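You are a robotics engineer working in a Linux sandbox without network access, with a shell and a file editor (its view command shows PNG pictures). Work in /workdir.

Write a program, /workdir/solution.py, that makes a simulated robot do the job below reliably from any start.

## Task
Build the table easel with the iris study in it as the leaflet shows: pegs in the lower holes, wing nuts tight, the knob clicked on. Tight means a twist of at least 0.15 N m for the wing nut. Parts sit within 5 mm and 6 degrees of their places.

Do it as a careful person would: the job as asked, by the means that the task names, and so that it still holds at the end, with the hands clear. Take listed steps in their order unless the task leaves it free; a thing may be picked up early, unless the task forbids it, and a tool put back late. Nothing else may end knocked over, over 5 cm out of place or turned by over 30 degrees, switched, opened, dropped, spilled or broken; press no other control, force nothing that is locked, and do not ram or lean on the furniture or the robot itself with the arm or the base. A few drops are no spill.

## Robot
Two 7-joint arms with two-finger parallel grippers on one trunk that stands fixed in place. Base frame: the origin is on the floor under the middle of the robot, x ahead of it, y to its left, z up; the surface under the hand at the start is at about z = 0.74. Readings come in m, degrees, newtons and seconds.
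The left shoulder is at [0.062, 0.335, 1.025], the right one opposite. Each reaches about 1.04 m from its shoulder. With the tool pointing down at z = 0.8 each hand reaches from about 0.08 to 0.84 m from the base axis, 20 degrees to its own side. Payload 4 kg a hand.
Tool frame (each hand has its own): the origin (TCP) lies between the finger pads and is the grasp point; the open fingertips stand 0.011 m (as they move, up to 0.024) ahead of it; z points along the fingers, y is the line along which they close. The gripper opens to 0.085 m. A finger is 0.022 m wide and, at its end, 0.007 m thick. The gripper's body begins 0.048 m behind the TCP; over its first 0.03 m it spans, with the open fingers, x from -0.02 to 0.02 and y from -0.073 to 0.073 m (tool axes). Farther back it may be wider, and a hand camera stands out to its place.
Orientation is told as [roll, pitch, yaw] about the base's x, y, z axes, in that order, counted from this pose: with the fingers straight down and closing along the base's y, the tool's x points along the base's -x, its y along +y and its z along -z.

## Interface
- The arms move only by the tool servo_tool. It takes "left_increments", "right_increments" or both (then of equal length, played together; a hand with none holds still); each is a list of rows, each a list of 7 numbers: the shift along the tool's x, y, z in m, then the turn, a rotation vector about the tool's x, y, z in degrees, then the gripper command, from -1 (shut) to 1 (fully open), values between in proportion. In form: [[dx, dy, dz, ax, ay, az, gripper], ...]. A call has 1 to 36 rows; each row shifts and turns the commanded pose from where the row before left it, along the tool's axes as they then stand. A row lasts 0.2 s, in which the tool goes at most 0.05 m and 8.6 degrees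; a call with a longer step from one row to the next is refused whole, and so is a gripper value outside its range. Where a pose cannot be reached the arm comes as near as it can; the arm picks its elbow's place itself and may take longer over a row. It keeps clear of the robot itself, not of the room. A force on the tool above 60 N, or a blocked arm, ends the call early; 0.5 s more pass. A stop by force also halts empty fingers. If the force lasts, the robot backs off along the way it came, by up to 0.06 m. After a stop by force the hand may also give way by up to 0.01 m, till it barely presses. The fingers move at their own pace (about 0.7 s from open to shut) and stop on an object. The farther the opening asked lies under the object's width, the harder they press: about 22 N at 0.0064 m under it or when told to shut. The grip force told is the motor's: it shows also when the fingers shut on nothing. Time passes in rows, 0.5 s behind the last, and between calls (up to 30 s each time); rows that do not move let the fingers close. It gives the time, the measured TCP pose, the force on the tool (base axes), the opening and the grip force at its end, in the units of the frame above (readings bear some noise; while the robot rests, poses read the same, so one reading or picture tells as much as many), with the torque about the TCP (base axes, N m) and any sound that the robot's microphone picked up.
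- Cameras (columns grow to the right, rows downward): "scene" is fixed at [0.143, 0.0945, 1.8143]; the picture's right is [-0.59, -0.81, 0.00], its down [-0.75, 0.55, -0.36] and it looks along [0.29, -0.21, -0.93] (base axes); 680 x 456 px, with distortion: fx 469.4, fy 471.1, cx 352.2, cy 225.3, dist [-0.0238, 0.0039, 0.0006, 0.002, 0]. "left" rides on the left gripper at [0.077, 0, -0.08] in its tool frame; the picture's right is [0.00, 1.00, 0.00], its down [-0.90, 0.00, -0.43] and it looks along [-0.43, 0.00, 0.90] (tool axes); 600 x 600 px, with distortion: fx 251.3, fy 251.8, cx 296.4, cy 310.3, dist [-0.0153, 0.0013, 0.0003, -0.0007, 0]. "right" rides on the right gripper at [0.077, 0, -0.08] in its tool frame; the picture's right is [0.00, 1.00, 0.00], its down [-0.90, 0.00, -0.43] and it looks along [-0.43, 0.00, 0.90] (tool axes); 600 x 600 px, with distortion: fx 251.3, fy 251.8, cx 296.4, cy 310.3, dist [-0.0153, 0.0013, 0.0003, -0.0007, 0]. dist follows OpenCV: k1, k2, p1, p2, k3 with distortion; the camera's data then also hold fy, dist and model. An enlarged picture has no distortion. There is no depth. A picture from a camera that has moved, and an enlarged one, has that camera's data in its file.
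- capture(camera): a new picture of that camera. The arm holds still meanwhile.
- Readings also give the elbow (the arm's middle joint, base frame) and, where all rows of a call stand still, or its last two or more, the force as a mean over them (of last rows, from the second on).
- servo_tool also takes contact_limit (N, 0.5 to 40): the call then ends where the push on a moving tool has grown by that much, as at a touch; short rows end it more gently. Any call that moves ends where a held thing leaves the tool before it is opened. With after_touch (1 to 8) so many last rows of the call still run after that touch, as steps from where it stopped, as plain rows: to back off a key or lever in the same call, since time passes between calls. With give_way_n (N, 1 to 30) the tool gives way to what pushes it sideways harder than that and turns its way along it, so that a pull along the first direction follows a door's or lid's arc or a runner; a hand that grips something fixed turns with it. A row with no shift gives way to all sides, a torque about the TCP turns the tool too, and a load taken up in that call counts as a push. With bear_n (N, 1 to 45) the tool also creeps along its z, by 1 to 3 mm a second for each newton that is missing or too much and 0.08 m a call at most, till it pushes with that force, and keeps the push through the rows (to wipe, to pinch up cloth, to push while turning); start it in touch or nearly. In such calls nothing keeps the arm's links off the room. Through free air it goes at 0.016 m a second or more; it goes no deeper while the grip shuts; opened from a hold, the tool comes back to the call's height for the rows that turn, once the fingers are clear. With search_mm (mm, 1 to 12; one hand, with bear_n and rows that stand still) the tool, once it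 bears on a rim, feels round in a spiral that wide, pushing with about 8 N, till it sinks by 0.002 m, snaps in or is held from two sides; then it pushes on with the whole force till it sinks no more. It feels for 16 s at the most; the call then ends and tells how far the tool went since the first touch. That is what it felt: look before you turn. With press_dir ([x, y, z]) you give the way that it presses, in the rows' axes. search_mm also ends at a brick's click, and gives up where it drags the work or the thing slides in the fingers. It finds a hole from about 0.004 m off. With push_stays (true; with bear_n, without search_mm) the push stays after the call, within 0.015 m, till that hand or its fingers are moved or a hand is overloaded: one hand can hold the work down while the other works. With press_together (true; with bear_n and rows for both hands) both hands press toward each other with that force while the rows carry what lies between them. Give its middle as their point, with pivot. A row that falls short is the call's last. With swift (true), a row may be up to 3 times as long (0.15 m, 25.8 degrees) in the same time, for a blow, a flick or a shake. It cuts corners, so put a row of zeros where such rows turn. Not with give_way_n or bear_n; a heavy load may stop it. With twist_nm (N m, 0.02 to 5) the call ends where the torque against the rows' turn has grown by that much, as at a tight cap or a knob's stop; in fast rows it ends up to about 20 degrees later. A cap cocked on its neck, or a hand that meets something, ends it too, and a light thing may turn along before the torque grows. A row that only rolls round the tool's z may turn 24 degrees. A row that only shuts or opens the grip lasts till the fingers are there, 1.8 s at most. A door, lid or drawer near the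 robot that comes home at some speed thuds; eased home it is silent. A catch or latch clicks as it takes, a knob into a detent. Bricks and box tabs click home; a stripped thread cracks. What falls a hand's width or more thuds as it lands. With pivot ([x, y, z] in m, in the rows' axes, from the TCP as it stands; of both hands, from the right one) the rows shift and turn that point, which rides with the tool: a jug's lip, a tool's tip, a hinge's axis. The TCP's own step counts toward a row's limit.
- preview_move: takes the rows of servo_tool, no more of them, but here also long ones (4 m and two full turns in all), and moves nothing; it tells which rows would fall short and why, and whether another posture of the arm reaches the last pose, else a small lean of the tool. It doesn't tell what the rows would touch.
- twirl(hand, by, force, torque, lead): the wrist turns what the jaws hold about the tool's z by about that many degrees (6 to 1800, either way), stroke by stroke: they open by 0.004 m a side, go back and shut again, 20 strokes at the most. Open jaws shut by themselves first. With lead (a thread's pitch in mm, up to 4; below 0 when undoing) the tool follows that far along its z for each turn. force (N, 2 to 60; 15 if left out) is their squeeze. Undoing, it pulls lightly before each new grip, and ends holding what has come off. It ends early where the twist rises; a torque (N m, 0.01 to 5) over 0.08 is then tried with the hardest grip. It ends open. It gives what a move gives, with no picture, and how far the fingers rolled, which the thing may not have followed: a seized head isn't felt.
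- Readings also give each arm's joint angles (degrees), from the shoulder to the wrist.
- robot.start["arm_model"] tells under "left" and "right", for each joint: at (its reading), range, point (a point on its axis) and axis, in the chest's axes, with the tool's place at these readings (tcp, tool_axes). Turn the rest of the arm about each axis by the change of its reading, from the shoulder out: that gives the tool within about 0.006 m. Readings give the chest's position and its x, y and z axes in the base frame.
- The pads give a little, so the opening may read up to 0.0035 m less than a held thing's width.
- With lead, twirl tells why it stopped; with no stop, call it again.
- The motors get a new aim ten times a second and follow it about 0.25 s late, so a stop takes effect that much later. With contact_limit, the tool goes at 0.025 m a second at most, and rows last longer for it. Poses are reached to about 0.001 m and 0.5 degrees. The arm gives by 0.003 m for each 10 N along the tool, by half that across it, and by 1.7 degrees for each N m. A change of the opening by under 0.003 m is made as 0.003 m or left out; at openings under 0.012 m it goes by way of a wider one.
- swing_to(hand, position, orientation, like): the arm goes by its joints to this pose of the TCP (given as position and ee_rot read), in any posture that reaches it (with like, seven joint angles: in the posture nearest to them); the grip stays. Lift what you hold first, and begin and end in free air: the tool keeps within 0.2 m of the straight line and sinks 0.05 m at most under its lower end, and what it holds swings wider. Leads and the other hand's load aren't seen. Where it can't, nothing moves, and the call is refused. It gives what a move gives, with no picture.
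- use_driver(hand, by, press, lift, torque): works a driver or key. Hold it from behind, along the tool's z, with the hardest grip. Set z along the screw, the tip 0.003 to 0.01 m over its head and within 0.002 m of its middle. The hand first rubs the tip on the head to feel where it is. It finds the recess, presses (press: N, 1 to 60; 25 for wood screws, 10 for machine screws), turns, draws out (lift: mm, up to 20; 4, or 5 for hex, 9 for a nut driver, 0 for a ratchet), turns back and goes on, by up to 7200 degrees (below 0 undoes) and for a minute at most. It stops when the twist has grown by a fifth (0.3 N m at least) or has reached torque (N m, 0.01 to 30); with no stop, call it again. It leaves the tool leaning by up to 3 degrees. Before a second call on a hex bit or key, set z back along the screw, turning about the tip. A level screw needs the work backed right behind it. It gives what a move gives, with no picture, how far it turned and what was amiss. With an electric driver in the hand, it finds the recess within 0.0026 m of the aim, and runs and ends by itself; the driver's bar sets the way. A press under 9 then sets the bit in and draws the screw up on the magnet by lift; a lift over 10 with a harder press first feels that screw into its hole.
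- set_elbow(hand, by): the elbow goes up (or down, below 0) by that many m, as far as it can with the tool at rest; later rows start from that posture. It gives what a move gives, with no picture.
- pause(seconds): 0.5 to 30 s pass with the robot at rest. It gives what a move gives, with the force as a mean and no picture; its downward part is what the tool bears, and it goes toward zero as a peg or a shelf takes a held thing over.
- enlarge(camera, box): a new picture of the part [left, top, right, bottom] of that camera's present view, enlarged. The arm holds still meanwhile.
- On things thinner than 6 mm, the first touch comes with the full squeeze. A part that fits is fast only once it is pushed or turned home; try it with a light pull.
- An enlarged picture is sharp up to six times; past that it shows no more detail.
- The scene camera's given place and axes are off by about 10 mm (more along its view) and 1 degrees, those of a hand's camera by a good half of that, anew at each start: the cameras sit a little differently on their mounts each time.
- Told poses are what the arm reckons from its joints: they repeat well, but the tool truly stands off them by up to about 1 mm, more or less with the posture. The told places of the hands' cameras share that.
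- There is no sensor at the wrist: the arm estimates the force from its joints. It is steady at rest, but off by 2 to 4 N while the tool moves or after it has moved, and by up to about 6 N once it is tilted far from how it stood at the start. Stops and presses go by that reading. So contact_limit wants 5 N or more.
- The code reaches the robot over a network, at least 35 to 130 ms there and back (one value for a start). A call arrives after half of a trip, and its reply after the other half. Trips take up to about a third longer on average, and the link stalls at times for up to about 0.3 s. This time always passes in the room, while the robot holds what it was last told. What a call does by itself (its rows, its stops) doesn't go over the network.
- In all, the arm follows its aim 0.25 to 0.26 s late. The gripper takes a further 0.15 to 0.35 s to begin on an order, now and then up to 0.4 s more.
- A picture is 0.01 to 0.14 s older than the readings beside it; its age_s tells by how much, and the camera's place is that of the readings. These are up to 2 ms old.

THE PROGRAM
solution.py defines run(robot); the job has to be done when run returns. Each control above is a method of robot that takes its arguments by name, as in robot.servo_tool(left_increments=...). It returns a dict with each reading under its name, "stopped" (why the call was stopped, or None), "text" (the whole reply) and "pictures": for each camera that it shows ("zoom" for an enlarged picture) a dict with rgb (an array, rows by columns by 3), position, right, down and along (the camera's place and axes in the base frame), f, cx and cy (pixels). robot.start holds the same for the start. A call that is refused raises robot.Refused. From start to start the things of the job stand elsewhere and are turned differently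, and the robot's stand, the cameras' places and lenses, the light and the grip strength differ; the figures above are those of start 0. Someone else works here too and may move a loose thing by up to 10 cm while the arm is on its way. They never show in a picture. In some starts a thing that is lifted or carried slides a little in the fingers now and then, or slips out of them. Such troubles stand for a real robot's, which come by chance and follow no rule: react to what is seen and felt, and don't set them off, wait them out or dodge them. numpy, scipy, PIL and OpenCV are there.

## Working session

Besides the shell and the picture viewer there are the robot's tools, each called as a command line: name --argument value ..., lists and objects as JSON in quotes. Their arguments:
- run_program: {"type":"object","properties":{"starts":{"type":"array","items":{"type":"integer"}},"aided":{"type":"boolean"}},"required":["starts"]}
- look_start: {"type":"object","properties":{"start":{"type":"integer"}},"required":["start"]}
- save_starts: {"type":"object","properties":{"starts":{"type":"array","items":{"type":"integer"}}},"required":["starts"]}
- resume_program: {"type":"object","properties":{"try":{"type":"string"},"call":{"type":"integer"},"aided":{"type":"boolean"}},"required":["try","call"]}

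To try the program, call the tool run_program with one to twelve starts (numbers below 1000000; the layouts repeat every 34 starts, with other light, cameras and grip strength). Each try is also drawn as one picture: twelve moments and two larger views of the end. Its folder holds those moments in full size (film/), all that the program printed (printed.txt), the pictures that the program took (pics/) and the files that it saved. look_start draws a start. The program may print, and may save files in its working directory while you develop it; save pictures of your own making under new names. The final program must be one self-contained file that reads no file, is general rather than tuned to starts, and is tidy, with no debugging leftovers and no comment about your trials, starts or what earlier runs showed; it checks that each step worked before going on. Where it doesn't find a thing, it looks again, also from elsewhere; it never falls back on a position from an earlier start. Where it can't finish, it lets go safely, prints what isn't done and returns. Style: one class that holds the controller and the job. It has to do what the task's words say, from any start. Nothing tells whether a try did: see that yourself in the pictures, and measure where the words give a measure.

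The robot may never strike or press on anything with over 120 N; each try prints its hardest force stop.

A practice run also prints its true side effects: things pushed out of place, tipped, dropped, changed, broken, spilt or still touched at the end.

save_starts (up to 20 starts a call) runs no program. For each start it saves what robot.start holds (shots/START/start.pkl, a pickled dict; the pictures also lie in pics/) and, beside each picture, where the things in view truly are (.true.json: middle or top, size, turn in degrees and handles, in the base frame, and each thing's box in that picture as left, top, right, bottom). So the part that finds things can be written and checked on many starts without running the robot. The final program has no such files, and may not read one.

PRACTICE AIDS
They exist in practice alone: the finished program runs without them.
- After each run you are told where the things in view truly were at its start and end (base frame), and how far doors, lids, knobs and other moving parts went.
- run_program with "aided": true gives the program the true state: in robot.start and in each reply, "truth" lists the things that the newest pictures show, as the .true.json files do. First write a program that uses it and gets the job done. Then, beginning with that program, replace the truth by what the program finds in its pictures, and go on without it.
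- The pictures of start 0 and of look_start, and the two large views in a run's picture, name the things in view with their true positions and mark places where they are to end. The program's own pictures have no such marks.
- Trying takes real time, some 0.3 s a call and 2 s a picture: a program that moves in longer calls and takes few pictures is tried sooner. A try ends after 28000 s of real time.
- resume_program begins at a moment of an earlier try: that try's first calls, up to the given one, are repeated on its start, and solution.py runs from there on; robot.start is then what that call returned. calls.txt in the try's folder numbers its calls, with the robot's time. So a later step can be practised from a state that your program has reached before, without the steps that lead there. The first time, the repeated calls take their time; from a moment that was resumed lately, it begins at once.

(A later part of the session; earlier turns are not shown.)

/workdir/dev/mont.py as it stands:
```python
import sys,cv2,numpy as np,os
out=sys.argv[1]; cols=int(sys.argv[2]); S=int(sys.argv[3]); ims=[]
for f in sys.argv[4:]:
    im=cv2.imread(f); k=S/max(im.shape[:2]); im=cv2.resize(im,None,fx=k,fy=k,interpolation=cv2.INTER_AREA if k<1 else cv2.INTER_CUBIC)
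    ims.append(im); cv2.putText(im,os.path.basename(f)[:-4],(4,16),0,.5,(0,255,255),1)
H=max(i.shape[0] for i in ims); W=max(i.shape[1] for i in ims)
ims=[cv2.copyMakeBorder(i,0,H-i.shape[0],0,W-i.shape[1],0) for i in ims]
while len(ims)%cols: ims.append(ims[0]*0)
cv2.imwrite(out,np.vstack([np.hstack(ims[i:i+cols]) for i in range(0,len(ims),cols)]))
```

View /tmp/m.png

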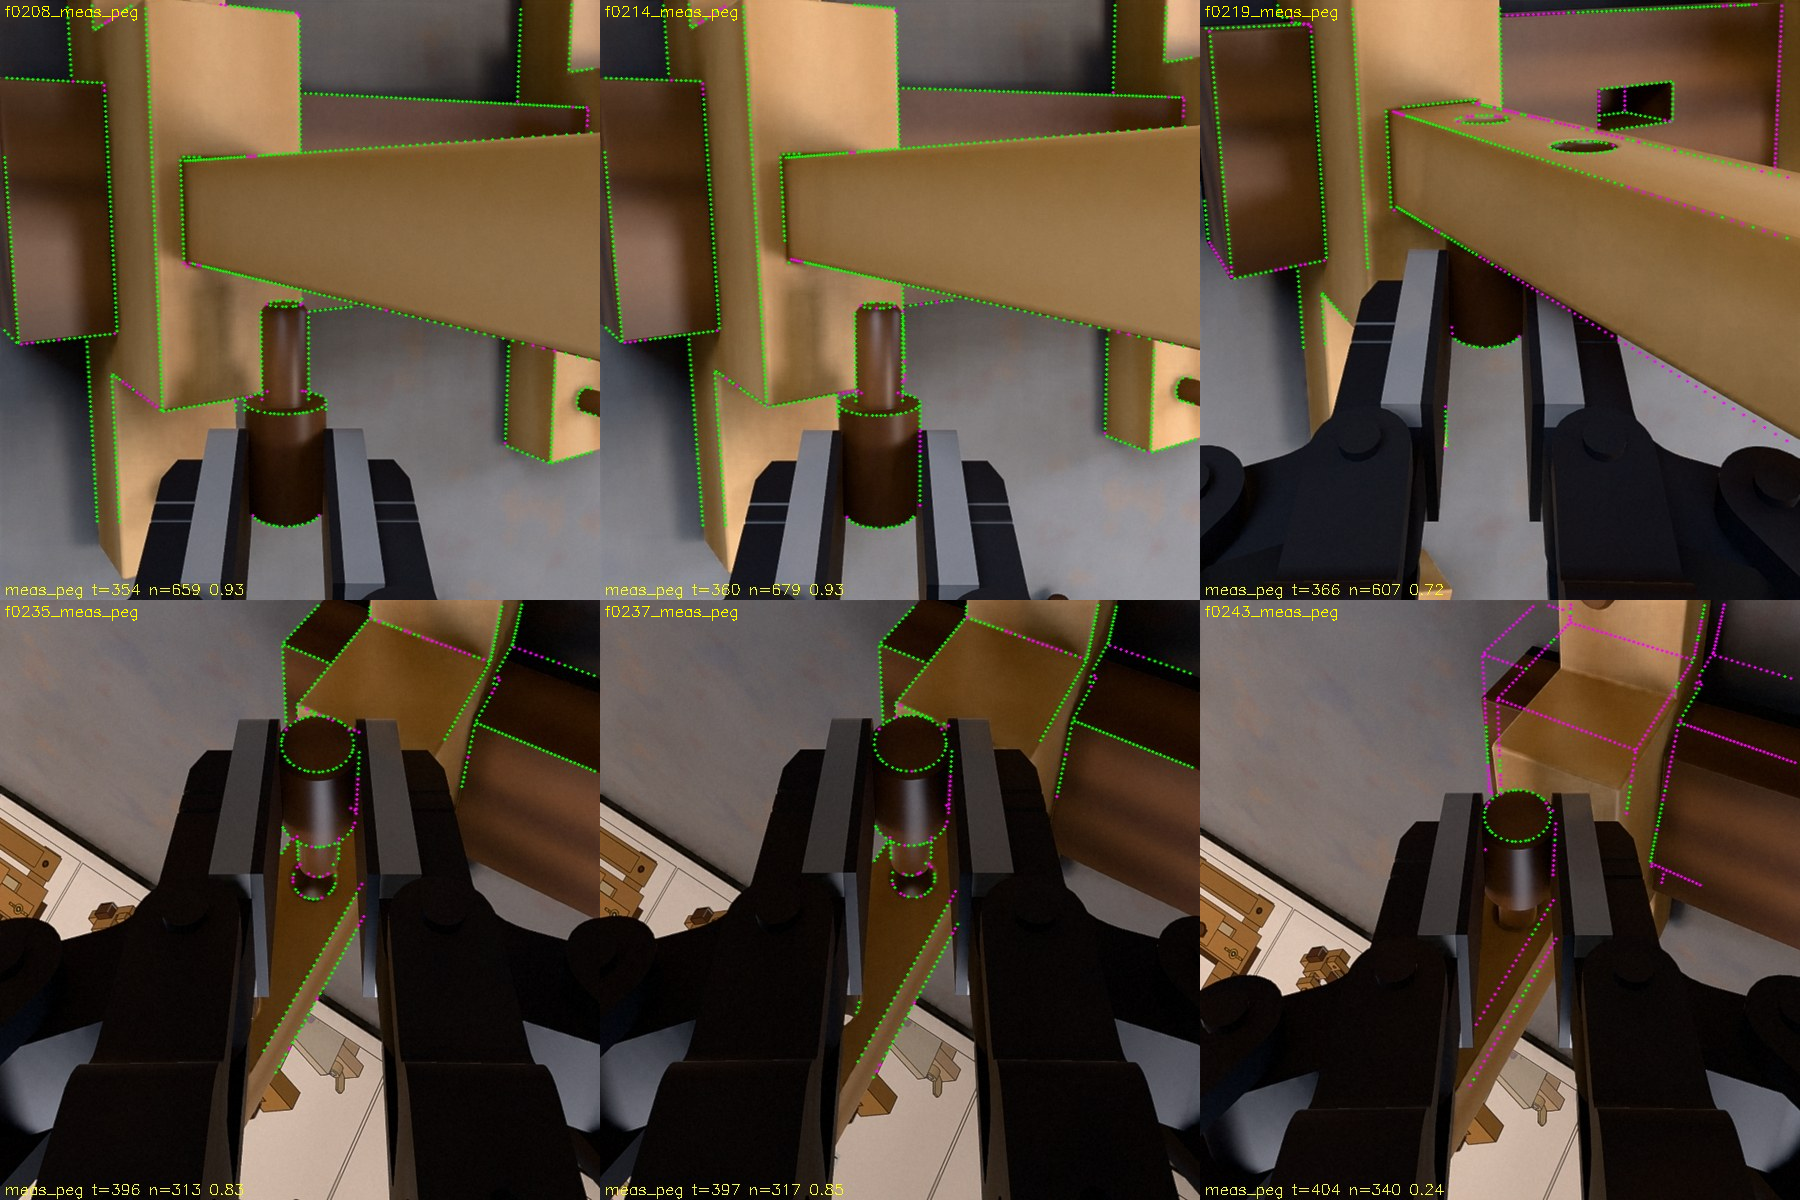

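```bash
cd /workdir && cut -c1-200 runs/040_start1/printed.txt | grep -v "verify\|  look \|  easel" | sed -n 20,175p
```

```text
[131 #68]     call servo_tool ['insert', 'push', 'push'] F [-1.4  0.1  0. ] stopped in row 2 (right hand): the force on the tool changed by as muc [] []
[131 #68]   push insert left 18.35 F [-1.4  0.1  0. ]
[132 #70]   meas insert off [ 0.94 -0.28 21.47] [-0.01 -0.56 -0.1 ] part [270.     0.89] mates [168.     0.95] F [ 0.4 -0.2 -2.8]
[136 #73]     call servo_tool ['insert', 'push', 'push'] F [-0.1  0.2  0.1] stopped in row 6 (right hand): the force on the tool changed by as muc [] []
[136 #73]   push insert left 2.42 F [-0.1  0.2  0.1]
[136 #74]   meas insert off [ 0.23 -0.28  0.51] [ 0.03 -0.13 -0.1 ] part [243.     0.91] mates [203.     0.93] F [-0.1  0.2  0.1]
[140 #77]   seated True foot [159.     0.91] [ 0.43 -0.09  0.4 ] [ 0.01 -0.17 -0.2 ] true [0.46 0.59 0.06]
[140 #77] PLAN 2 foot right seat 0.35 w 72 (0.739,-0.178,0.777) tilt 15 dir -30 camup 0.3 | (0.607,-0.136,0.776) tilt 15 dir -50 camup 0.3 cpu 0.31
[151 #86]   hold True 276 0.93 slid [ 0.38  0.32 -0.35] [0.   0.09 0.28] true [ 0.24  0.35 -0.28]
[153 #88]   meas approach off [ 0.37  0.34 21.67] [ 0.15 -0.05  0.12] part [298.     0.92] mates [89.    0.84] F [ 0.9  0.  -1.4]
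[153 #88]   insight [105.21 286.05]
[154 #90]   meas insert off [ 0.43  0.4  21.68] [ 0.19 -0.08  0.15] part [298.     0.93] mates [89.    0.83] F [ 1.   0.  -1.4]
[160 #94]     call servo_tool ['insert', 'push', 'push'] F [-0.5  0.6 -0.8] stopped in row 6 (right hand): the force on the tool changed by as muc [] []
[160 #94]   push insert left 2.44 F [-0.5  0.6 -0.8]
[160 #95]   meas insert off [0.15 0.32 0.15] [ 0.13 -0.18  0.16] part [276.     0.93] mates [75.    0.95] F [-0.5  0.6 -0.8]
[163 #98]   seated True foot [160.     0.94] [0.15 0.55 0.5 ] [ 0.06 -0.17  0.18] true [ 0.24 -0.32 -0.34]
[163 #98] PLAN 3 upright left seat 2.1 w 18 (0.513,0.067,0.767) tilt 45 dir -148 camup 0.7 | (0.511,-0.049,0.871) tilt 45 dir 40 camup -0.7 cpu 0.84
[178 #106]     call servo_tool ['advance', 'pick', 'run_through'] F [2.6 1.5 1.5] stopped in row 5 (left hand): the held thing left the tool; the comman [] []
[178 #106]   LOSE upright feel_load
With 3 parts in place: the upright slipped out of the fingers.
[184 #110]   detect left 0.72 [] cpu 0.44
[188 #112]   detect scene 0.72 [('upright', [0.5, 0.089, 0.749])] cpu 0.73
[188 #112] PLAN 3 upright left seat 3.59 w 18 (0.497,0.084,0.771) tilt 45 dir -118 camup 0.7 | (0.511,-0.021,0.847) tilt 45 dir -50 camup -0.7 cpu 0.77
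[206 #121]   hold True 110 0.92 slid [ 0.78 -0.21  0.03] [ 0.04 -0.34 -0.03] true [0.16 0.89 0.21]
[208 #123]   meas approach off [ 1.25  1.31 45.87] [-0.08 -0.24 -0.07] part [95.    0.98] mates [285.     0.62] F [ 3.4  2.1 -1.3]
[208 #123]   insight [119.55 131.88]
[209 #125]   meas insert off [ 1.29  0.21 46.02] [-0.08 -0.27 -0.06] part [95.    0.97] mates [291.     0.63] F [ 3.4  2.2 -1.9]
[216 #129]     call servo_tool ['insert', 'push', 'push'] F [ 2.3  0.7 -1.2] stopped in row 11 (left hand): the force on the tool changed by as muc [] []
[216 #129]   push insert left 1.93 F [ 2.3  0.7 -1.2]
[216 #130]   meas insert off [1.14 0.44 0.03] [ 0.21 -0.02  0.03] part [66.    0.83] mates [279.     0.58] F [ 2.3  0.7 -1.2]
[219 #133]   seated True upright [89.    0.87] [0.77 0.23 0.05] [ 0.02 -0.05 -0.  ] true [-0.93  1.62 -0.31]
[219 #133] PLAN 4 upright right seat 5.1 w 18 (0.763,-0.267,0.777) tilt 0 dir 139 camup -0.0 | (0.594,-0.164,0.806) tilt 90 dir 40 camup 1.0 cpu 0.19
[252 #144]   hold True 187 0.87 slid [0.88 0.21 0.73] [-0.01 -0.39 -0.04] true [ 0.29 -0.37  0.27]
[254 #146]   meas approach off [-0.58 -2.19 44.94] [-0.43 -0.01  0.08] part [117.     0.91] mates [33.    0.82] F [ 0.2  0.3 -3.5]
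[254 #146]   insight [25.51 28.07]
[255 #148]   meas insert off [-0.36 -0.78 45.25] [ 0.01 -0.13  0.35] part [130.     0.91] mates [68.    0.72] F [-0.5 -0.8 -3.7]
[262 #152]   push insert left 1.94 F [1.4 0.2 0. ]
[262 #153]   meas insert off [ 0.03  0.43 -0.45] [0.76 0.01 0.17] part [118.     0.86] mates [38.    0.11] F [1.4 0.2 0. ]
[265 #156]   seated True upright [137.     0.89] [0.41 1.29 0.04] [ 0.45 -0.02  0.37] true [ 0.46  0.52 -0.28]
[265 #156] PLAN 5 peg right seat 2.18 w 14 (0.618,-0.260,0.768) tilt 15 dir 33 camup -0.3 | (0.509,-0.065,0.829) tilt 33 dir 102 camup -0.2 cpu 0.21
[282 #165]   hold True 64 0.72 slid [-0.87  0.25  0.06] [ 0.01 -0.41  0.17] true [-0.21  0.39 -0.72]
[283 #167]   meas approach off [  0.85 -24.69  -0.29] [-0.03 -0.11  0.19] part [65.    0.65] mates [85.    0.89] F [-0.8  0.2 -2.7]
[283 #167]   insight [ 16.33 248.89]
[284 #169]   meas insert off [  0.06 -23.53   0.25] [ 0.04 -0.16  0.17] part [64.    0.62] mates [82.    0.84] F [-1.   0.4 -3.2]
[290 #174]   meas insert off [ 0.1  -0.01 -0.19] [ 0.13 -0.07  0.08] part [37.    0.73] mates [59.    0.95] F [-1.9 -1.1 -2.1]
[293 #177]   seated True peg [44.    0.66] [-0.05 -0.34 -0.41] [-0.04  0.07  0.21] true [ 0.61  1.27 -0.74]
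[293 #177] PLAN 6 peg right seat 2.15 w 14 (0.481,-0.200,0.768) tilt 15 dir 69 camup -0.3 | (0.601,-0.172,0.829) tilt 33 dir 102 camup -0.2 cpu 0.16
[304 #186]   hold True 65 0.69 slid [-0.18  0.17 -0.91] [0.02 0.32 0.14] true [ 0.61  1.59 -0.98]
[306 #188]   meas approach off [  0.33 -23.51  -0.25] [ 0.19  0.16 -0.54] part [64.   0.7] mates [83.    0.87] F [-1.   0.6 -2.6]
[306 #188]   insight [ 18.   254.24]
[307 #190]   meas insert off [  0.11 -23.7   -0.22] [-0.27  0.16  0.2 ] part [64.   0.7] mates [84.   0.9] F [-0.7 -0.3 -2.6]
[313 #195]   meas insert off [0.41 0.01 0.19] [0.14 0.12 0.21] part [36.    0.78] mates [58.   0.1] F [-3.  -1.2 -2.6]
[316 #198]   seated True peg [44.    0.64] [ 0.34 -0.51 -0.61] [ 0.06  0.65 -0.03] true [-0.43  1.13 -0.65]
[316 #198] PLAN 7 trough right seat 1.74 w 34 (0.430,0.128,0.765) tilt 0 dir -134 camup -0.0 | (0.537,-0.154,0.786) tilt 0 dir 129 camup -0.0 cpu 0.22
[334 #206]     swing right [ 38.  45. -36.  46.  25.  95. -17.] -> [ 34.  27.  24.  74. -11.  81. -61.] load
[339 #209]   hold True 359 0.89 slid [ 0.7   0.1  -0.55] [-0.07 -0.12 -0.04] true [ 0.75  0.15 -0.71]
[341 #211]   meas approach off [-0.23 -0.45 18.56] [-0.26  0.48  0.45] part [350.    0.9] mates [14.   0.5] [117.     0.83] F [ 0.   0.5 -2.3]
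[341 #211]   insight [  4.24  20.97 188.65 393.23]
[344 #214]   meas peek off [-139.83  -75.85   45.15] [-0.21 -0.2   0.03] part [223.     0.86] mates [114.     0.89] [0. 0.] F [ 0.3  0.  -2.4]
[348 #217]   meas insert off [-0.43 -0.32 18.09] [ 0.18 -1.54  0.03] part [345.     0.85] mates [12.    0.67] [117.     0.85] F [-0.6  0.3 -2.1]
[354 #221]     call servo_tool ['insert', 'push', 'push'] F [ 0.7  0.6 -0.3] stopped in row 5 (right hand): the force on the tool changed by as muc [] []
[354 #222]   push insert left 2.7 F [-0.3  0.1  3.4]
[354 #223]   meas insert off [ 0.09 -0.63 -0.08] [-0.21  0.03  0.05] part [325.     0.95] mates [6.   0.67] [104.     0.72] F [-0.3  0.1  3.4]
[358 #226]   seated True trough [339.     0.89] [ 0.28 -0.39  0.19] [-0.17 -0.02 -0.06] true [ 0.47  0.4  -0.73]
[358 #226] PLAN 8 ledge right seat 4.43 w 58 (0.798,-0.322,0.764) tilt 30 dir -16 camup -0.5 | (0.619,-0.166,0.841) tilt 30 dir 130 camup -0.5 cpu 0.14
[382 #235]   hold True 324 0.94 slid [-0.11 -0.13 -0.43] [ 0.18 -0.    0.11] true [ 0.01  0.97 -0.88]
[383 #237]   meas approach off [ -0.2   -0.27 141.51] [-0.1   0.18 -0.01] part [381.    0.9] mates [0. 0.] [103.     0.79] F [ 0.2  0.1 -3. ]
[383 #237]   insight [  0.     0.    19.18 166.68]
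[386 #240]   meas peek off [-140.07   -0.68  161.84] [0.38 0.01 0.04] part [147.     0.93] mates [61.   0.9] [0. 0.] F [ 0.4 -0.3 -2.8]
[389 #243]   meas insert off [ -0.06  -0.99 141.88] [-0.06  0.15  0.12] part [380.     0.93] mates [0. 0.] [105.     0.78] F [ 0.3  0.5 -3. ]
[400 #248]   meas insert off [ 0.25 -0.12 -0.82] [-0.03  0.22  0.06] part [106.     0.89] mates [0. 0.] [61.    0.95] F [-0.4  0.5  0. ]
[403 #251]   seated True ledge [211.     0.91] [-0.5   0.22 -1.  ] [1.14 0.15 0.15] true [ 0.31  0.77 -0.5 ]
[403 #251] PLAN 9 rail right seat 1.02 w 28 (0.752,-0.420,0.766) tilt 0 dir -72 camup 0.0 | (0.561,-0.081,0.956) tilt 0 dir 129 camup -0.0 cpu 0.19
[416 #260]   hold True 251 0.86 slid [-0.46  0.18 -0.88] [-0.09  0.25  0.17] true [ 0.77  0.12 -0.97]
[418 #262]   meas approach off [ 0.36  0.37 27.91] [ 0.03  0.27 -0.28] part [229.     0.94] mates [6.   0.83] [0. 0.] F [-0.1  0.9 -0.8]
[418 #262]   insight [0. 0. 0. 0.]
[420 #265]   meas peek off [  0.21 -59.85  49.15] [-0.09 -0.43  0.04] part [257.     0.92] mates [33.    0.91] [51.    0.86] F [ 0.2 -0.1 -2. ]
[423 #268]   meas insert off [ 0.05 -0.58 28.35] [-0.13  0.18  0.05] part [229.     0.95] mates [6. 1.] [0. 0.] F [-0.4  0.1 -1.7]
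[429 #272]   push insert left 2.77 F [ 0.3 -0.6  2.2]
[429 #273]   meas insert off [ 0.43 -0.24  0.39] [ 0.13 -0.21 -0.13] part [207.     0.91] mates [11.    0.64] [8.   0.12] F [ 0.3 -0.6  2.2]
[432 #276]   seated True rail [168.     0.99] [ 0.24 -0.07  0.62] [-0.07 -0.25  0.34] true [ 0.62  0.63 -0.41]
[432 #276] PLAN 10 nut left seat 1.67 w 34 (0.419,-0.035,0.764) tilt 0 dir 180 camup 0.0 | (0.531,-0.021,0.961) tilt 90 dir -110 camup 1.0 cpu 0.14
[432 #276]     swing right [ 31.  35.  10.  61.  -6.  83. -72.] -> [ -40.    2.    0.   92.    0.   86. -150.] 
[449 #284]   LOSE nut pick
With 10 parts in place: the nut did not come between the fingers.
[450 #285]   push back_off left 8.6 F [-0.5 -0.3  1.2]
[453 #287]   detect left 0.72 [('nut', [0.433, -0.052, 0.749])] cpu 0.4
[453 #287] PLAN 10 nut left seat 2.6 w 34 (0.360,-0.065,0.764) tilt 0 dir 0 camup 0.0 | (0.531,-0.021,0.961) tilt 90 dir -110 camup 1.0 cpu 0.16
[475 #296]   hold True 106 0.7 slid [ 0.64 -0.06 -1.93] [ 0.23  4.84 -0.48] true [-0.31 -0.61 -0.27]
[477 #298]   meas approach off [ 1.32  0.9  11.92] [-1.36  0.05  1.11] part [111.     0.81] mates [24.    0.83] F [ 6.2  1.7 -2.4]
[477 #298]   insight [ 6.86 48.25]
[478 #300]   meas insert off [ 0.29  0.25 12.16] [-0.03  0.02  0.09] part [113.     0.81] mates [20.   0.9] F [ 5.5  3.2 -1.9]
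[484 #304]     call servo_tool ['insert', 'push', 'push'] F [7.  0.9 0.9] stopped in row 4 (left hand): the force on the tool changed by as much [] []
[484 #305]   push insert left 2.94 F [6.8 1.5 5. ]
[484 #306]   meas insert off [0.07 0.43 0.74] [-0.22 -0.37  0.29] part [108.     0.78] mates [22.  1.] F [6.8 1.5 5. ]
[488 #309]   seated True nut [89.    0.91] [-0.3  -0.65  0.74] [-0.03 -0.32 29.64] true [-0.47  0.28 -0.13]
[492 #310]     swing right [ -34.    2.    7.   92.   -0.   86. -150.] -> [ 42.  34.  20.  58. -11.  89. -45.] 
[501 #314]   above nut [83.    0.75] 207.99 [  0.04  -0.54  -0.55 -16.29] true [0.57 0.94 0.29]
[506 #318]     twist 45 q7 -73.4 sq 0.7 open 17.2 T [-0.07 -0.07 -0.15]
[506 #319]     twist 17 q7 -84.1 sq 1.0 open 17.2 T [-0.19 -0.16  0.01]
[510 #320]     twist -180 q7 33.1 sq 0.1 open 44.1 T [-0.04  0.13 -0.04]
[510 #321]   above nut [90.    0.79] 208.05 [ 0.68  0.58  0.55 -6.7 ] true [ 0.38  0.75 -0.21]
[512 #323]     twist 0 q7 33.1 sq 0.1 open 17.2 T [-0.11 -0.09 -0.06]
[514 #324]     twist 123 q7 -45.0 sq 0.4 open 17.6 T [-0.18  0.22 -0.04]
[516 #325]     twist 45 q7 -74.0 sq 0.7 open 17.2 T [-0.1   0.16 -0.03]
[516 #326]     twist 16 q7 -85.0 sq 0.7 open 17.2 T [-0.14  0.11 -0.08]
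[521 #327]     twist -180 q7 32.2 sq 0.0 open 17.2 T [-0.13 -0.04 -0.02]
[523 #328]     twist 122 q7 -45.2 sq 0.8 open 17.6 T [0.02 0.17 0.02]
[525 #329]     twist 45 q7 -74.1 sq 0.1 open 17.6 T [-0.27 -0.18 -0.05]
[526 #330]     twist 16 q7 -86.3 sq 0.2 open 17.6 T [-0.05 -0.15 -0.06]
[530 #331]     twist -180 q7 31.0 sq 1.2 open 17.2 T [-0.31  0.07 -0.08]
[532 #332]     twist 121 q7 -45.2 sq 0.8 open 17.2 T [-0.1   0.02 -0.17]
[534 #333]     twist 45 q7 -74.1 sq 0.3 open 16.8 T [ 0.03 -0.18 -0.08]
[534 #334]     twist 16 q7 -87.9 sq 0.6 open 17.2 T [-0.12  0.08 -0.04]
[539 #335]     twist -180 q7 29.3 sq 0.0 open 17.2 T [-0.12  0.07 -0.06]
[542 #336]     twist 119 q7 -49.4 sq 0.4 open 17.2 T [-0.16  0.09  0.13]
[543 #337]     twist 41 q7 -85.2 sq 0.2 open 17.2 T [-0.1  -0.06 -0.01]
[547 #338]     twist -180 q7 48.5 sq 0.1 open 44.3 T [-0.14  0.05 -0.11]
[547 #339]   above nut [90.    0.83] 205.79 [-0.15  0.03 -0.26 12.49] true [-0.35  0.25 -0.16]
[550 #341]     twist 0 q7 48.4 sq 0.1 open 17.6 T [ 0.08  0.03 -0.13]
[552 #342]     call servo_tool ['tighten', 'twist', 'twist'] F [-0.5 -0.1 -1.6] stopped in row 4 (right hand): the torque grew by the amount asked; th [] []
[552 #342]     twist 138 q7 3.2 sq 0.0 open 17.2 T [-0.02 -0.02  0.02]
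[554 #344]     twist 5 q7 -1.6 sq 0.4 open 17.6 T [-0.03  0.04 -0.09]
[555 #345]     twist 5 q7 -5.9 sq 0.5 open 17.6 T [-0.16 -0.07 -0.12]
[556 #346]     twist 5 q7 -10.5 sq 0.7 open 17.6 T [-0.13  0.02 -0.05]
[557 #347]     twist 5 q7 -15.1 sq 0.3 open 17.6 T [ 0.03  0.12 -0.04]
[558 #348]     twist 5 q7 -19.5 sq 0.3 open 17.6 T [-0.07  0.    0.04]
[559 #349]     twist 5 q7 -23.9 sq 1.0 open 17.6 T [-0.14  0.09  0.01]
[560 #350]     twist 5 q7 -28.6 sq 0.9 open 17.6 T [-0.03  0.25 -0.02]
[561 #351]     twist 5 q7 -33.3 sq 0.5 open 17.6 T [ 0.    0.13 -0.05]
[562 #352]     twist 5 q7 -37.5 sq 0.6 open 17.6 T [-0.04  0.2   0.01]
[563 #353]     twist 52 q7 -70.8 sq 0.3 open 17.6 T [-0.07  0.1  -0.09]
[564 #354]     twist 19 q7 -83.0 sq 0.1 open 17.6 T [-0.18  0.04 -0.01]
[569 #355]     twist -180 q7 36.9 sq 1.2 open 17.2 T [ 0.03  0.18 -0.08]
[572 #356]     twist 127 q7 -44.8 sq 0.6 open 17.2 T [-0.03  0.01 -0.06]
[573 #357]     twist 45 q7 -74.2 sq 0.5 open 16.8 T [-0.13  0.01 -0.02]
[574 #358]     twist 16 q7 -84.9 sq 0.7 open 16.8 T [-0.07  0.03 -0.13]
[579 #359]     twist -180 q7 32.1 sq 0.0 open 16.8 T [-0.25  0.06 -0.03]
[581 #360]     twist 122 q7 -44.9 sq 0.8 open 17.2 T [-0.12 -0.02 -0.21]
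[583 #361]     call servo_tool ['tighten', 'twist', 'twist'] F [-0.2  1.2 -2.2] stopped in row 3 (right hand): the torque grew by the amount asked; th [] []
[583 #361]     twist 45 q7 -73.8 sq 0.0 open 16.8 T [-0.26  0.    0.05]
[585 #363]     twist 5 q7 -78.3 sq 0.4 open 17.2 T [-0.15 -0.05  0.04]
[586 #364]     twist 5 q7 -82.9 sq 0.9 open 17.2 T [-0.09  0.06 -0.02]
[587 #365]     twist 5 q7 -87.9 sq 0.4 open 17.2 T [ 0.05 -0.05 -0.05]
[588 #366]     twist 5 q7 -92.3 sq 0.4 open 17.2 T [-0.02  0.01 -0.04]
[589 #367]     twist 5 q7 -96.9 sq 0.0 open 17.2 T [-0.05  0.15 -0.05]
[590 #368]     twist 5 q7 -101.1 sq 0.6 open 17.2 T [-0.07  0.22 -0.09]
[591 #369]     twist 5 q7 -105.6 sq 1.0 open 17.2 T [-0.19 -0.06 -0.08]
[592 #370]     twist 5 q7 -110.6 sq 0.3 open 17.2 T [-0.24  0.1  -0.15]
[593 #371]     twist 5 q7 -114.9 sq 1.4 open 17.2 T [-0.02  0.03 -0.18]
[598 #372]     twist -180 q7 2.0 sq 0.0 open 17.2 T [-0.19 -0.04 -0.09]
[599 #373]     twist 92 q7 -57.2 sq 1.0 open 17.6 T [ 0.06 -0.07 -0.08]
[600 #374]     twist 33 q7 -76.9 sq 0.5 open 17.6 T [ 0.04  0.01 -0.01]
[601 #375]     twist 13 q7 -87.9 sq 0.6 open 17.6 T [-0.1   0.11 -0.09]
[605 #376]     twist -180 q7 45.3 sq 0.0 open 44.3 T [-0.06  0.01 -0.04]
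[605 #377]   above nut [92.    0.86] 203.52 [ 0.32  0.05 -0.27 12.44] true [-0.49  0.66  0.18]
```

```bash
cd /workdir && cut -c1-200 runs/040_start1/printed.txt | grep -v "verify\|  look \|  easel" | sed -n 176,222p; cut -c1-220 runs/040_start1/printed.txt | grep -n "nut" | sed -n 1,200p | grep -v verify | head -20; cd runs/040_start1; python3 ../../dev/mont.py /tmp/m.png 4 480 f0148* f0153* f0156* f0190* f0195* f0198* f028[0-9]_look* f0296_hold* f0314* f0451_hold*  f0442_look* f0444_look*
```

```text
[607 #379]     twist 0 q7 45.1 sq 0.3 open 17.6 T [-0.15  0.02  0.  ]
[609 #380]     twist 135 q7 -43.1 sq 0.3 open 17.6 T [-0.16  0.   -0.11]
[611 #381]     twist 47 q7 -74.3 sq 1.0 open 17.6 T [-0.03 -0.01 -0.02]
[612 #382]     twist 16 q7 -88.1 sq 0.6 open 18.1 T [ 0.05 -0.02 -0.03]
[616 #383]     twist -180 q7 28.9 sq 0.8 open 17.2 T [-0.11  0.04 -0.12]
[618 #384]     twist 119 q7 -49.5 sq 0.6 open 17.2 T [-0.08 -0.03 -0.1 ]
[620 #385]     twist 40 q7 -85.3 sq 0.4 open 17.2 T [ 0.01  0.06 -0.02]
[624 #386]     twist -180 q7 49.4 sq 0.0 open 17.2 T [-0.13 -0.15  0.  ]
[627 #387]     twist 139 q7 -42.9 sq 0.1 open 17.2 T [-0.11  0.08  0.09]
[628 #388]     twist 47 q7 -74.4 sq 0.9 open 17.2 T [-0.14  0.01  0.04]
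[629 #389]     twist 16 q7 -88.7 sq 0.8 open 17.6 T [-0.03 -0.2  -0.12]
[634 #390]     twist -180 q7 29.1 sq 0.3 open 17.6 T [-0.02  0.    0.05]
[636 #391]     twist 119 q7 -49.0 sq 0.1 open 18.1 T [ 0.02  0.04 -0.09]
[637 #392]     twist 41 q7 -84.8 sq 2.6 open 19.5 T [-0.05  0.09  0.02]
[638 #393]     twist 5 q7 -89.3 sq 3.1 open 19.5 T [-0.23 -0.04  0.01]
[639 #394]     twist 5 q7 -93.7 sq 4.3 open 19.9 T [-0.15 -0.06  0.1 ]
[640 #395]     twist 5 q7 -98.5 sq 4.0 open 20.4 T [-0.17 -0.06  0.12]
[641 #396]     twist 5 q7 -102.5 sq 5.5 open 20.8 T [-0.08  0.03  0.2 ]
[644 #399]   above nut [80.    0.81] 202.38 [ 0.11  0.23  0.46 21.21] true [-0.14  0.42 -0.77]
[644 #399] PLAN 11 clamp left stage 0.44 w 52 (0.425,-0.137,0.762) tilt 0 dir -150 camup 0.0 | (0.544,0.084,0.762) tilt 0 dir -130 camup 0.0 cpu 0.99
[644 #399]     swing right [  58.   41.   53.   68.  -32.   85. -104.] -> [ -40.    2.    0.   92.    0.   86. -150.] 
[667 #409]   hold True 371 0.86 slid [ 0.45 -0.22 -0.99] [ 0.24 -0.69 -0.06] true [ 0.31  0.71 -0.77]
[670 #411]   push lay left 1.83 F [0.2 1.4 3.7]
[673 #414] PLAN 11 mast left stage 1.67 w 10 (0.468,0.109,0.766) tilt 0 dir -136 camup 0.0 | (0.438,0.078,0.766) tilt 0 dir -140 camup 0.0 cpu 0.56
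[682 #423]   hold True 166 0.93 slid [-0.04 -0.18  3.28] [-0.04 -0.82 -0.1 ] true [-0.7  0.7  4. ]
[688 #428] PLAN 11 mast left stage 1.63 w 10 (0.437,0.078,0.767) tilt 0 dir -49 camup 0.0 | (0.438,0.078,0.766) tilt 0 dir -140 camup 0.0 cpu 0.57
[698 #437]   hold True 168 0.95 slid [-0.05 -0.13  3.43] [-0.03 -1.12 -0.06] true [-0.3   0.33  3.65]
[704 #442] PLAN 11 knob left stage 1.66 w 22 (0.293,-0.017,0.766) tilt 0 dir 154 camup 0.0 | (0.480,0.040,0.766) tilt 0 dir 160 camup 0.0 cpu 1.07
[717 #451]   hold False 146 0.45 slid [0. 0. 0.] [0. 0. 0.] true [ 0.78  0.54 -2.22]
[722 #456] PLAN 11 knob left stage 1.57 w 22 (0.480,0.039,0.766) tilt 0 dir 156 camup 0.0 | (0.480,0.040,0.766) tilt 0 dir 160 camup 0.0 cpu 1.12
[733 #465]   hold False 146 0.42 slid [0. 0. 0.] [0. 0. 0.] true [-0.15  0.97 -1.31]
With 11 parts in place: there is no way to bring the nut to its seat.
With 11 parts in place: there is no way to bring the nut to its seat.
With 11 parts in place: there is no way to bring the nut to its seat.
With 11 parts in place: there is no way to bring the nut to its seat.
With 11 parts in place: there is no way to bring the nut to its seat.
With 11 parts in place: there is no way to bring the nut to its seat.
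With 11 parts in place: there is no way to bring the nut to its seat.
With 11 parts in place: there is no way to bring the nut to its seat.
With 11 parts in place: there is no way to bring the nut to its seat.
With 11 parts in place: there is no way to bring the nut to its seat.
Not done: nut, mast, study, clamp, knob.
[744 #471] END cpu 55.29
2:[34 #19]   detect left 0.7 [('sole', [0.571, -0.1, 0.754]), ('upright', [0.497, 0.05, 0.749]), ('peg', [0.486, -0.194, 0.747]), ('trough', [0.41, 0.102, 0.748]), ('nut', [0.355, -0.076, 0.746]), ('nut', [0.657, -0.039, 0
9:[34 #19] PLAN 1 nut left stage 1.75 w 34 (0.658,-0.027,0.764) tilt 0 dir 63 camup -0.0 | (0.417,-0.037,0.764) tilt 0 dir 130 camup -0.0 cpu 0.2
10:[70 #23]   look nut mark 0.92 True share 0.88 moved [-0.36 -0.44] 0.39 true [ 0.08  0.54 -0.5 ]
14:[86 #35]   look nut mark 0.7 True share 0.58 moved [1.47 1.18] 2.06 true [ 0.35  0.54 -0.5 ]
147:[432 #276] PLAN 10 nut left seat 1.67 w 34 (0.419,-0.035,0.764) tilt 0 dir 180 camup 0.0 | (0.531,-0.021,0.961) tilt 90 dir -110 camup 1.0 cpu 0.14
149:[442 #279]   look nut mark 0.72 True share 0.6 moved [ 0.56 -0.11] 4.14 true [ 0.28  1.06 -0.5 ]
151:[449 #284]   LOSE nut pick
152:With 10 parts in place: the nut did not come between the fingers.
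154:[453 #287]   detect left 0.72 [('nut', [0.433, -0.052, 0.749])] cpu 0.4
155:[453 #287] PLAN 10 nut left seat 2.6 w 34 (0.360,-0.065,0.764) tilt 0 dir 0 camup 0.0 | (0.531,-0.021,0.961) tilt 90 dir -110 camup 1.0 cpu 0.16
156:[461 #289]   look nut mark 0.93 True share 0.89 moved [ 0.26 -0.45] 2.1 true [ 0.97  0.29 -0.5 ]
166:[488 #309]   seated True nut [89.    0.91] [-0.3  -0.65  0.74] [-0.03 -0.32 29.64] true [-0.47  0.28 -0.13]
168:[501 #314]   above nut [83.    0.75] 207.99 [  0.04  -0.54  -0.55 -16.29] true [0.57 0.94 0.29]
172:[510 #321]   above nut [90.    0.79] 208.05 [ 0.68  0.58  0.55 -6.7 ] true [ 0.38  0.75 -0.21]
189:[547 #339]   above nut [90.    0.83] 205.79 [-0.15  0.03 -0.26 12.49] true [-0.35  0.25 -0.16]
226:[605 #377]   above nut [92.    0.86] 203.52 [ 0.32  0.05 -0.27 12.44] true [-0.49  0.66  0.18]
245:[644 #399]   above nut [80.    0.81] 202.38 [ 0.11  0.23  0.46 21.21] true [-0.14  0.42 -0.77]
283:With 11 parts in place: there is no way to bring the nut to its seat.
284:With 11 parts in place: there is no way to bring the nut to its seat.
285:With 11 parts in place: there is no way to bring the nut to its seat.
```

View /tmp/m.png

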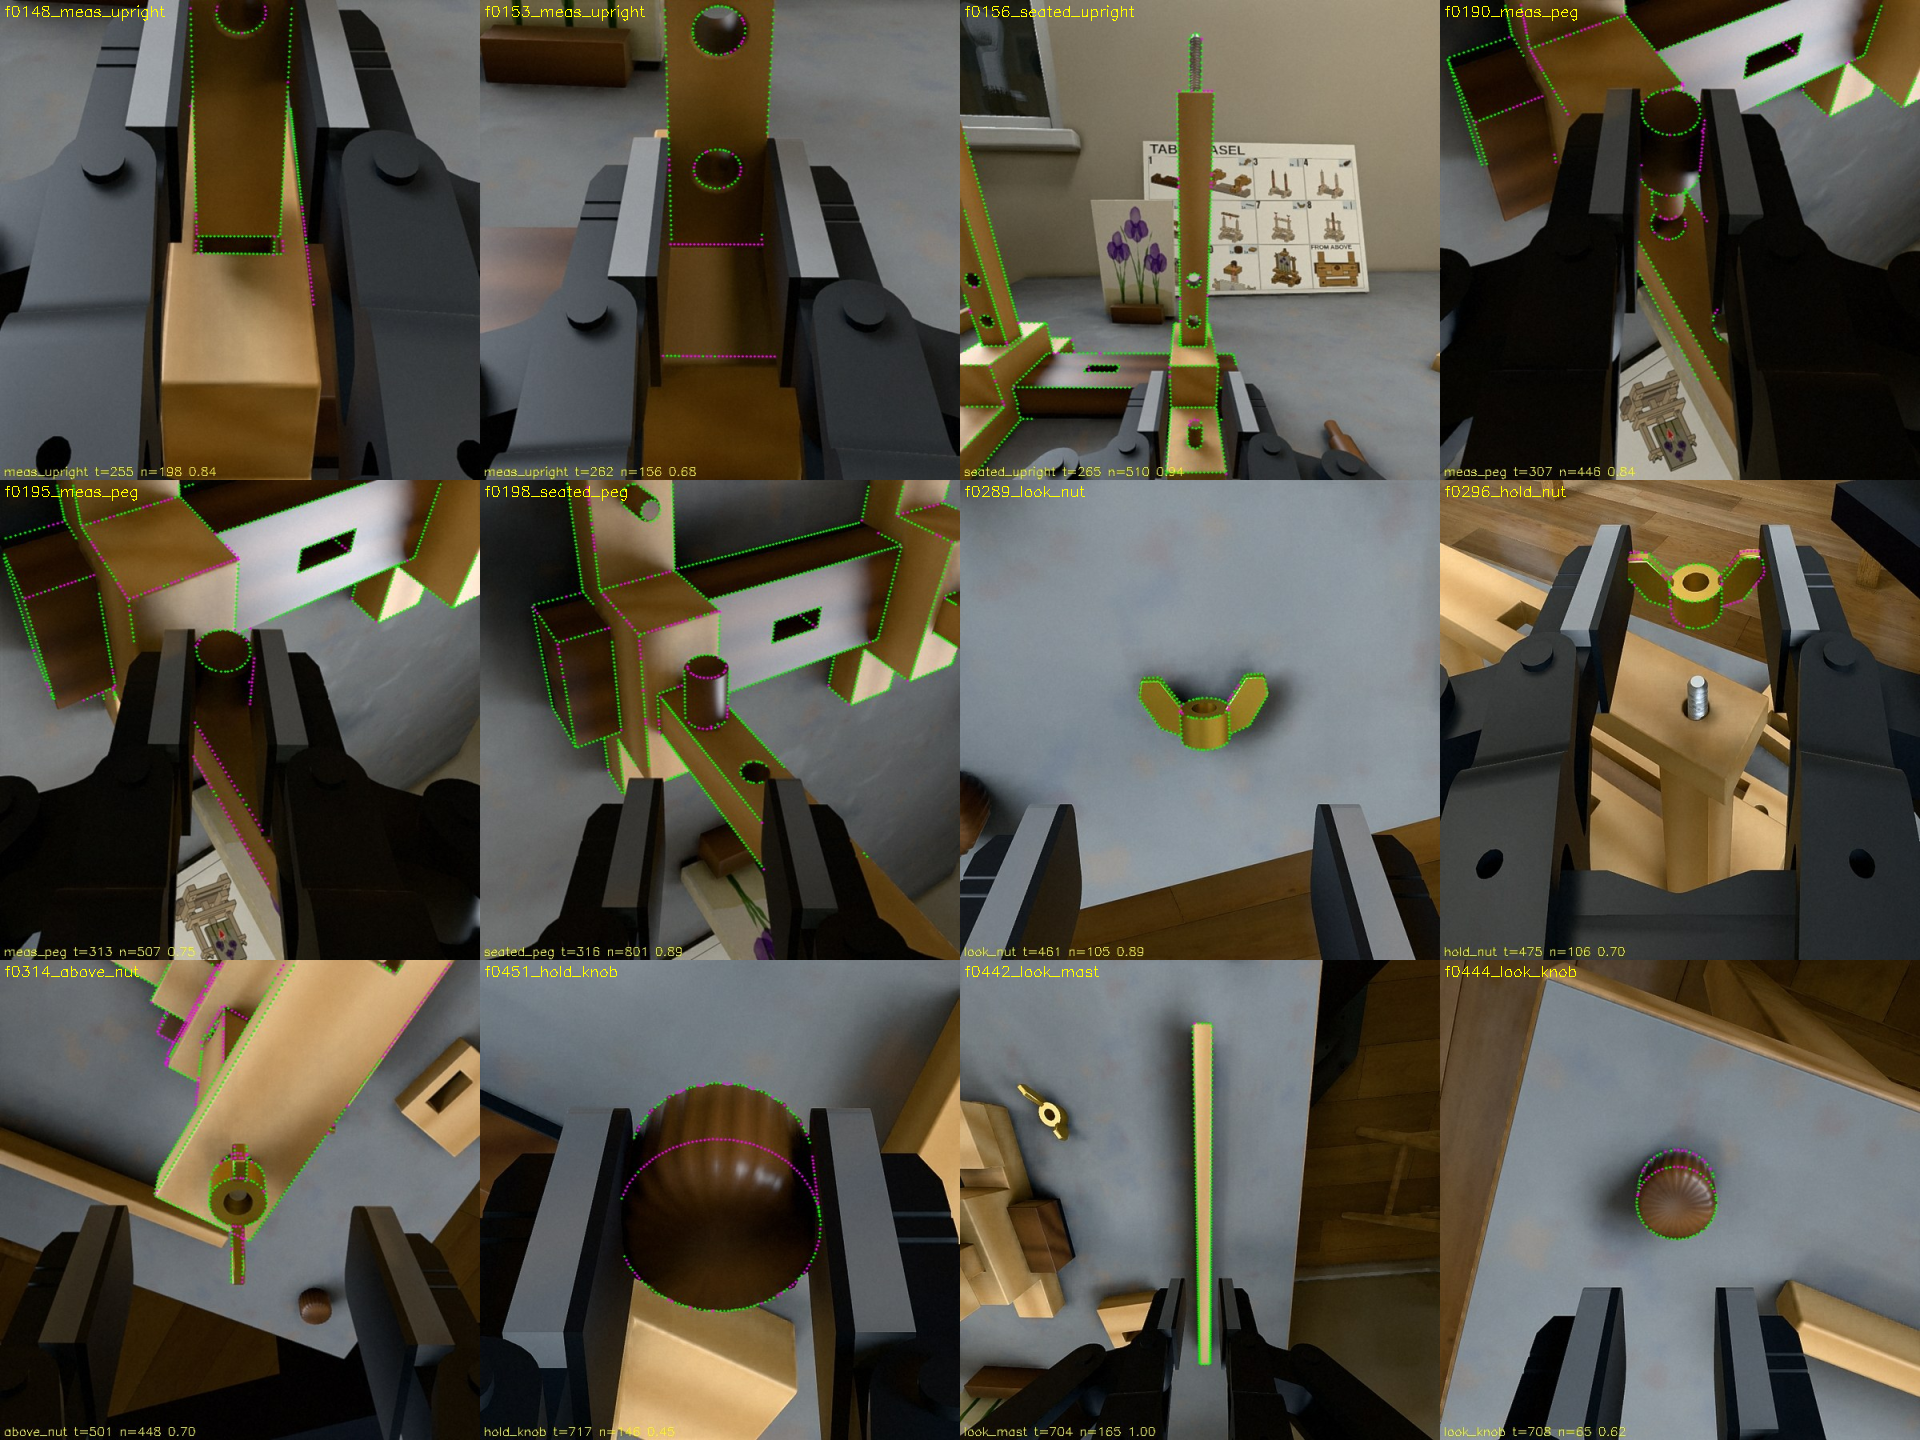

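```bash
cd /workdir/runs/040_start1; python3 - <<'E'
import cv2,numpy as np,glob
fs=['f0023_look_nut.jpg',glob.glob('f00[23]*hold_nut.jpg')[0],'f0035_look_nut.jpg','f0279_look_nut.jpg','../040_start0/f0021_look_nut.jpg','../040_start0/f0028_hold_nut.jpg','../040_start0/f0033_look_nut.jpg','f0289_look_nut.jpg']
ims=[]
for f in fs:
    im=cv2.imread(f); m=((im[...,1]>230)&(im[...,0]<60)&(im[...,2]<60)); y,x=np.nonzero(m[:-30]); cx,cy=int(np.median(x)),int(np.median(y)); r=130 if 'hold' in f else 90
    im=cv2.copyMakeBorder(im,r,r,r,r,0)[cy:cy+2*r,cx:cx+2*r]; im=cv2.resize(im,(450,450),interpolation=cv2.INTER_CUBIC); cv2.putText(im,f[-19:],(4,16),0,.5,(0,255,255),1); ims.append(im)
cv2.imwrite('/tmp/m.png',np.vstack([np.hstack(ims[:4]),np.hstack(ims[4:])]))
E
sed -n 276,287p calls.txt; ls pics | sed -n 1,400p | tr '\n' ' ' | cut -c1-600
```

```text
276 432.2 s enlarge
277 437.2 s swing_to
278 441.6 s servo_tool
279 441.7 s enlarge
280 441.8 s enlarge
281 443.9 s servo_tool
282 445.9 s servo_tool
283 447.1 s servo_tool
284 448.9 s servo_tool
285 450.5 s servo_tool
286 453.1 s servo_tool
287 453.1 s capture
000_left.json 000_left.png 000_right.json 000_right.png 000_scene.json 000_scene.png 004_scene.json 004_scene.png 005_zoom.json 005_zoom.png 006_zoom.json 006_zoom.png 007_zoom.json 007_zoom.png 009_zoom.json 009_zoom.png 012_zoom.json 012_zoom.png 014_zoom.json 014_zoom.png 018_zoom.json 018_zoom.png 021_zoom.json 021_zoom.png 023_zoom.json 023_zoom.png 029_zoom.json 029_zoom.png 030_zoom.json 030_zoom.png 037_zoom.json 037_zoom.png 044_zoom.json 044_zoom.png 046_zoom.json 046_zoom.png 047_zoom.json 047_zoom.png 054_zoom.json 054_zoom.png 060_zoom.json 060_zoom.png 064_zoom.json 064_zoom.png 
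numpy/_core/fromnumeric.py:3860: RuntimeWarning: Mean of empty slice.
  return _methods._mean(a, axis=axis, dtype=dtype,
numpy/_core/_methods.py:144: RuntimeWarning: invalid value encountered in scalar divide
  ret = ret.dtype.type(ret / rcount)
Traceback (most recent call last):
  File "<stdin>", line 5, in <module>
ValueError: cannot convert float NaN to integer
```

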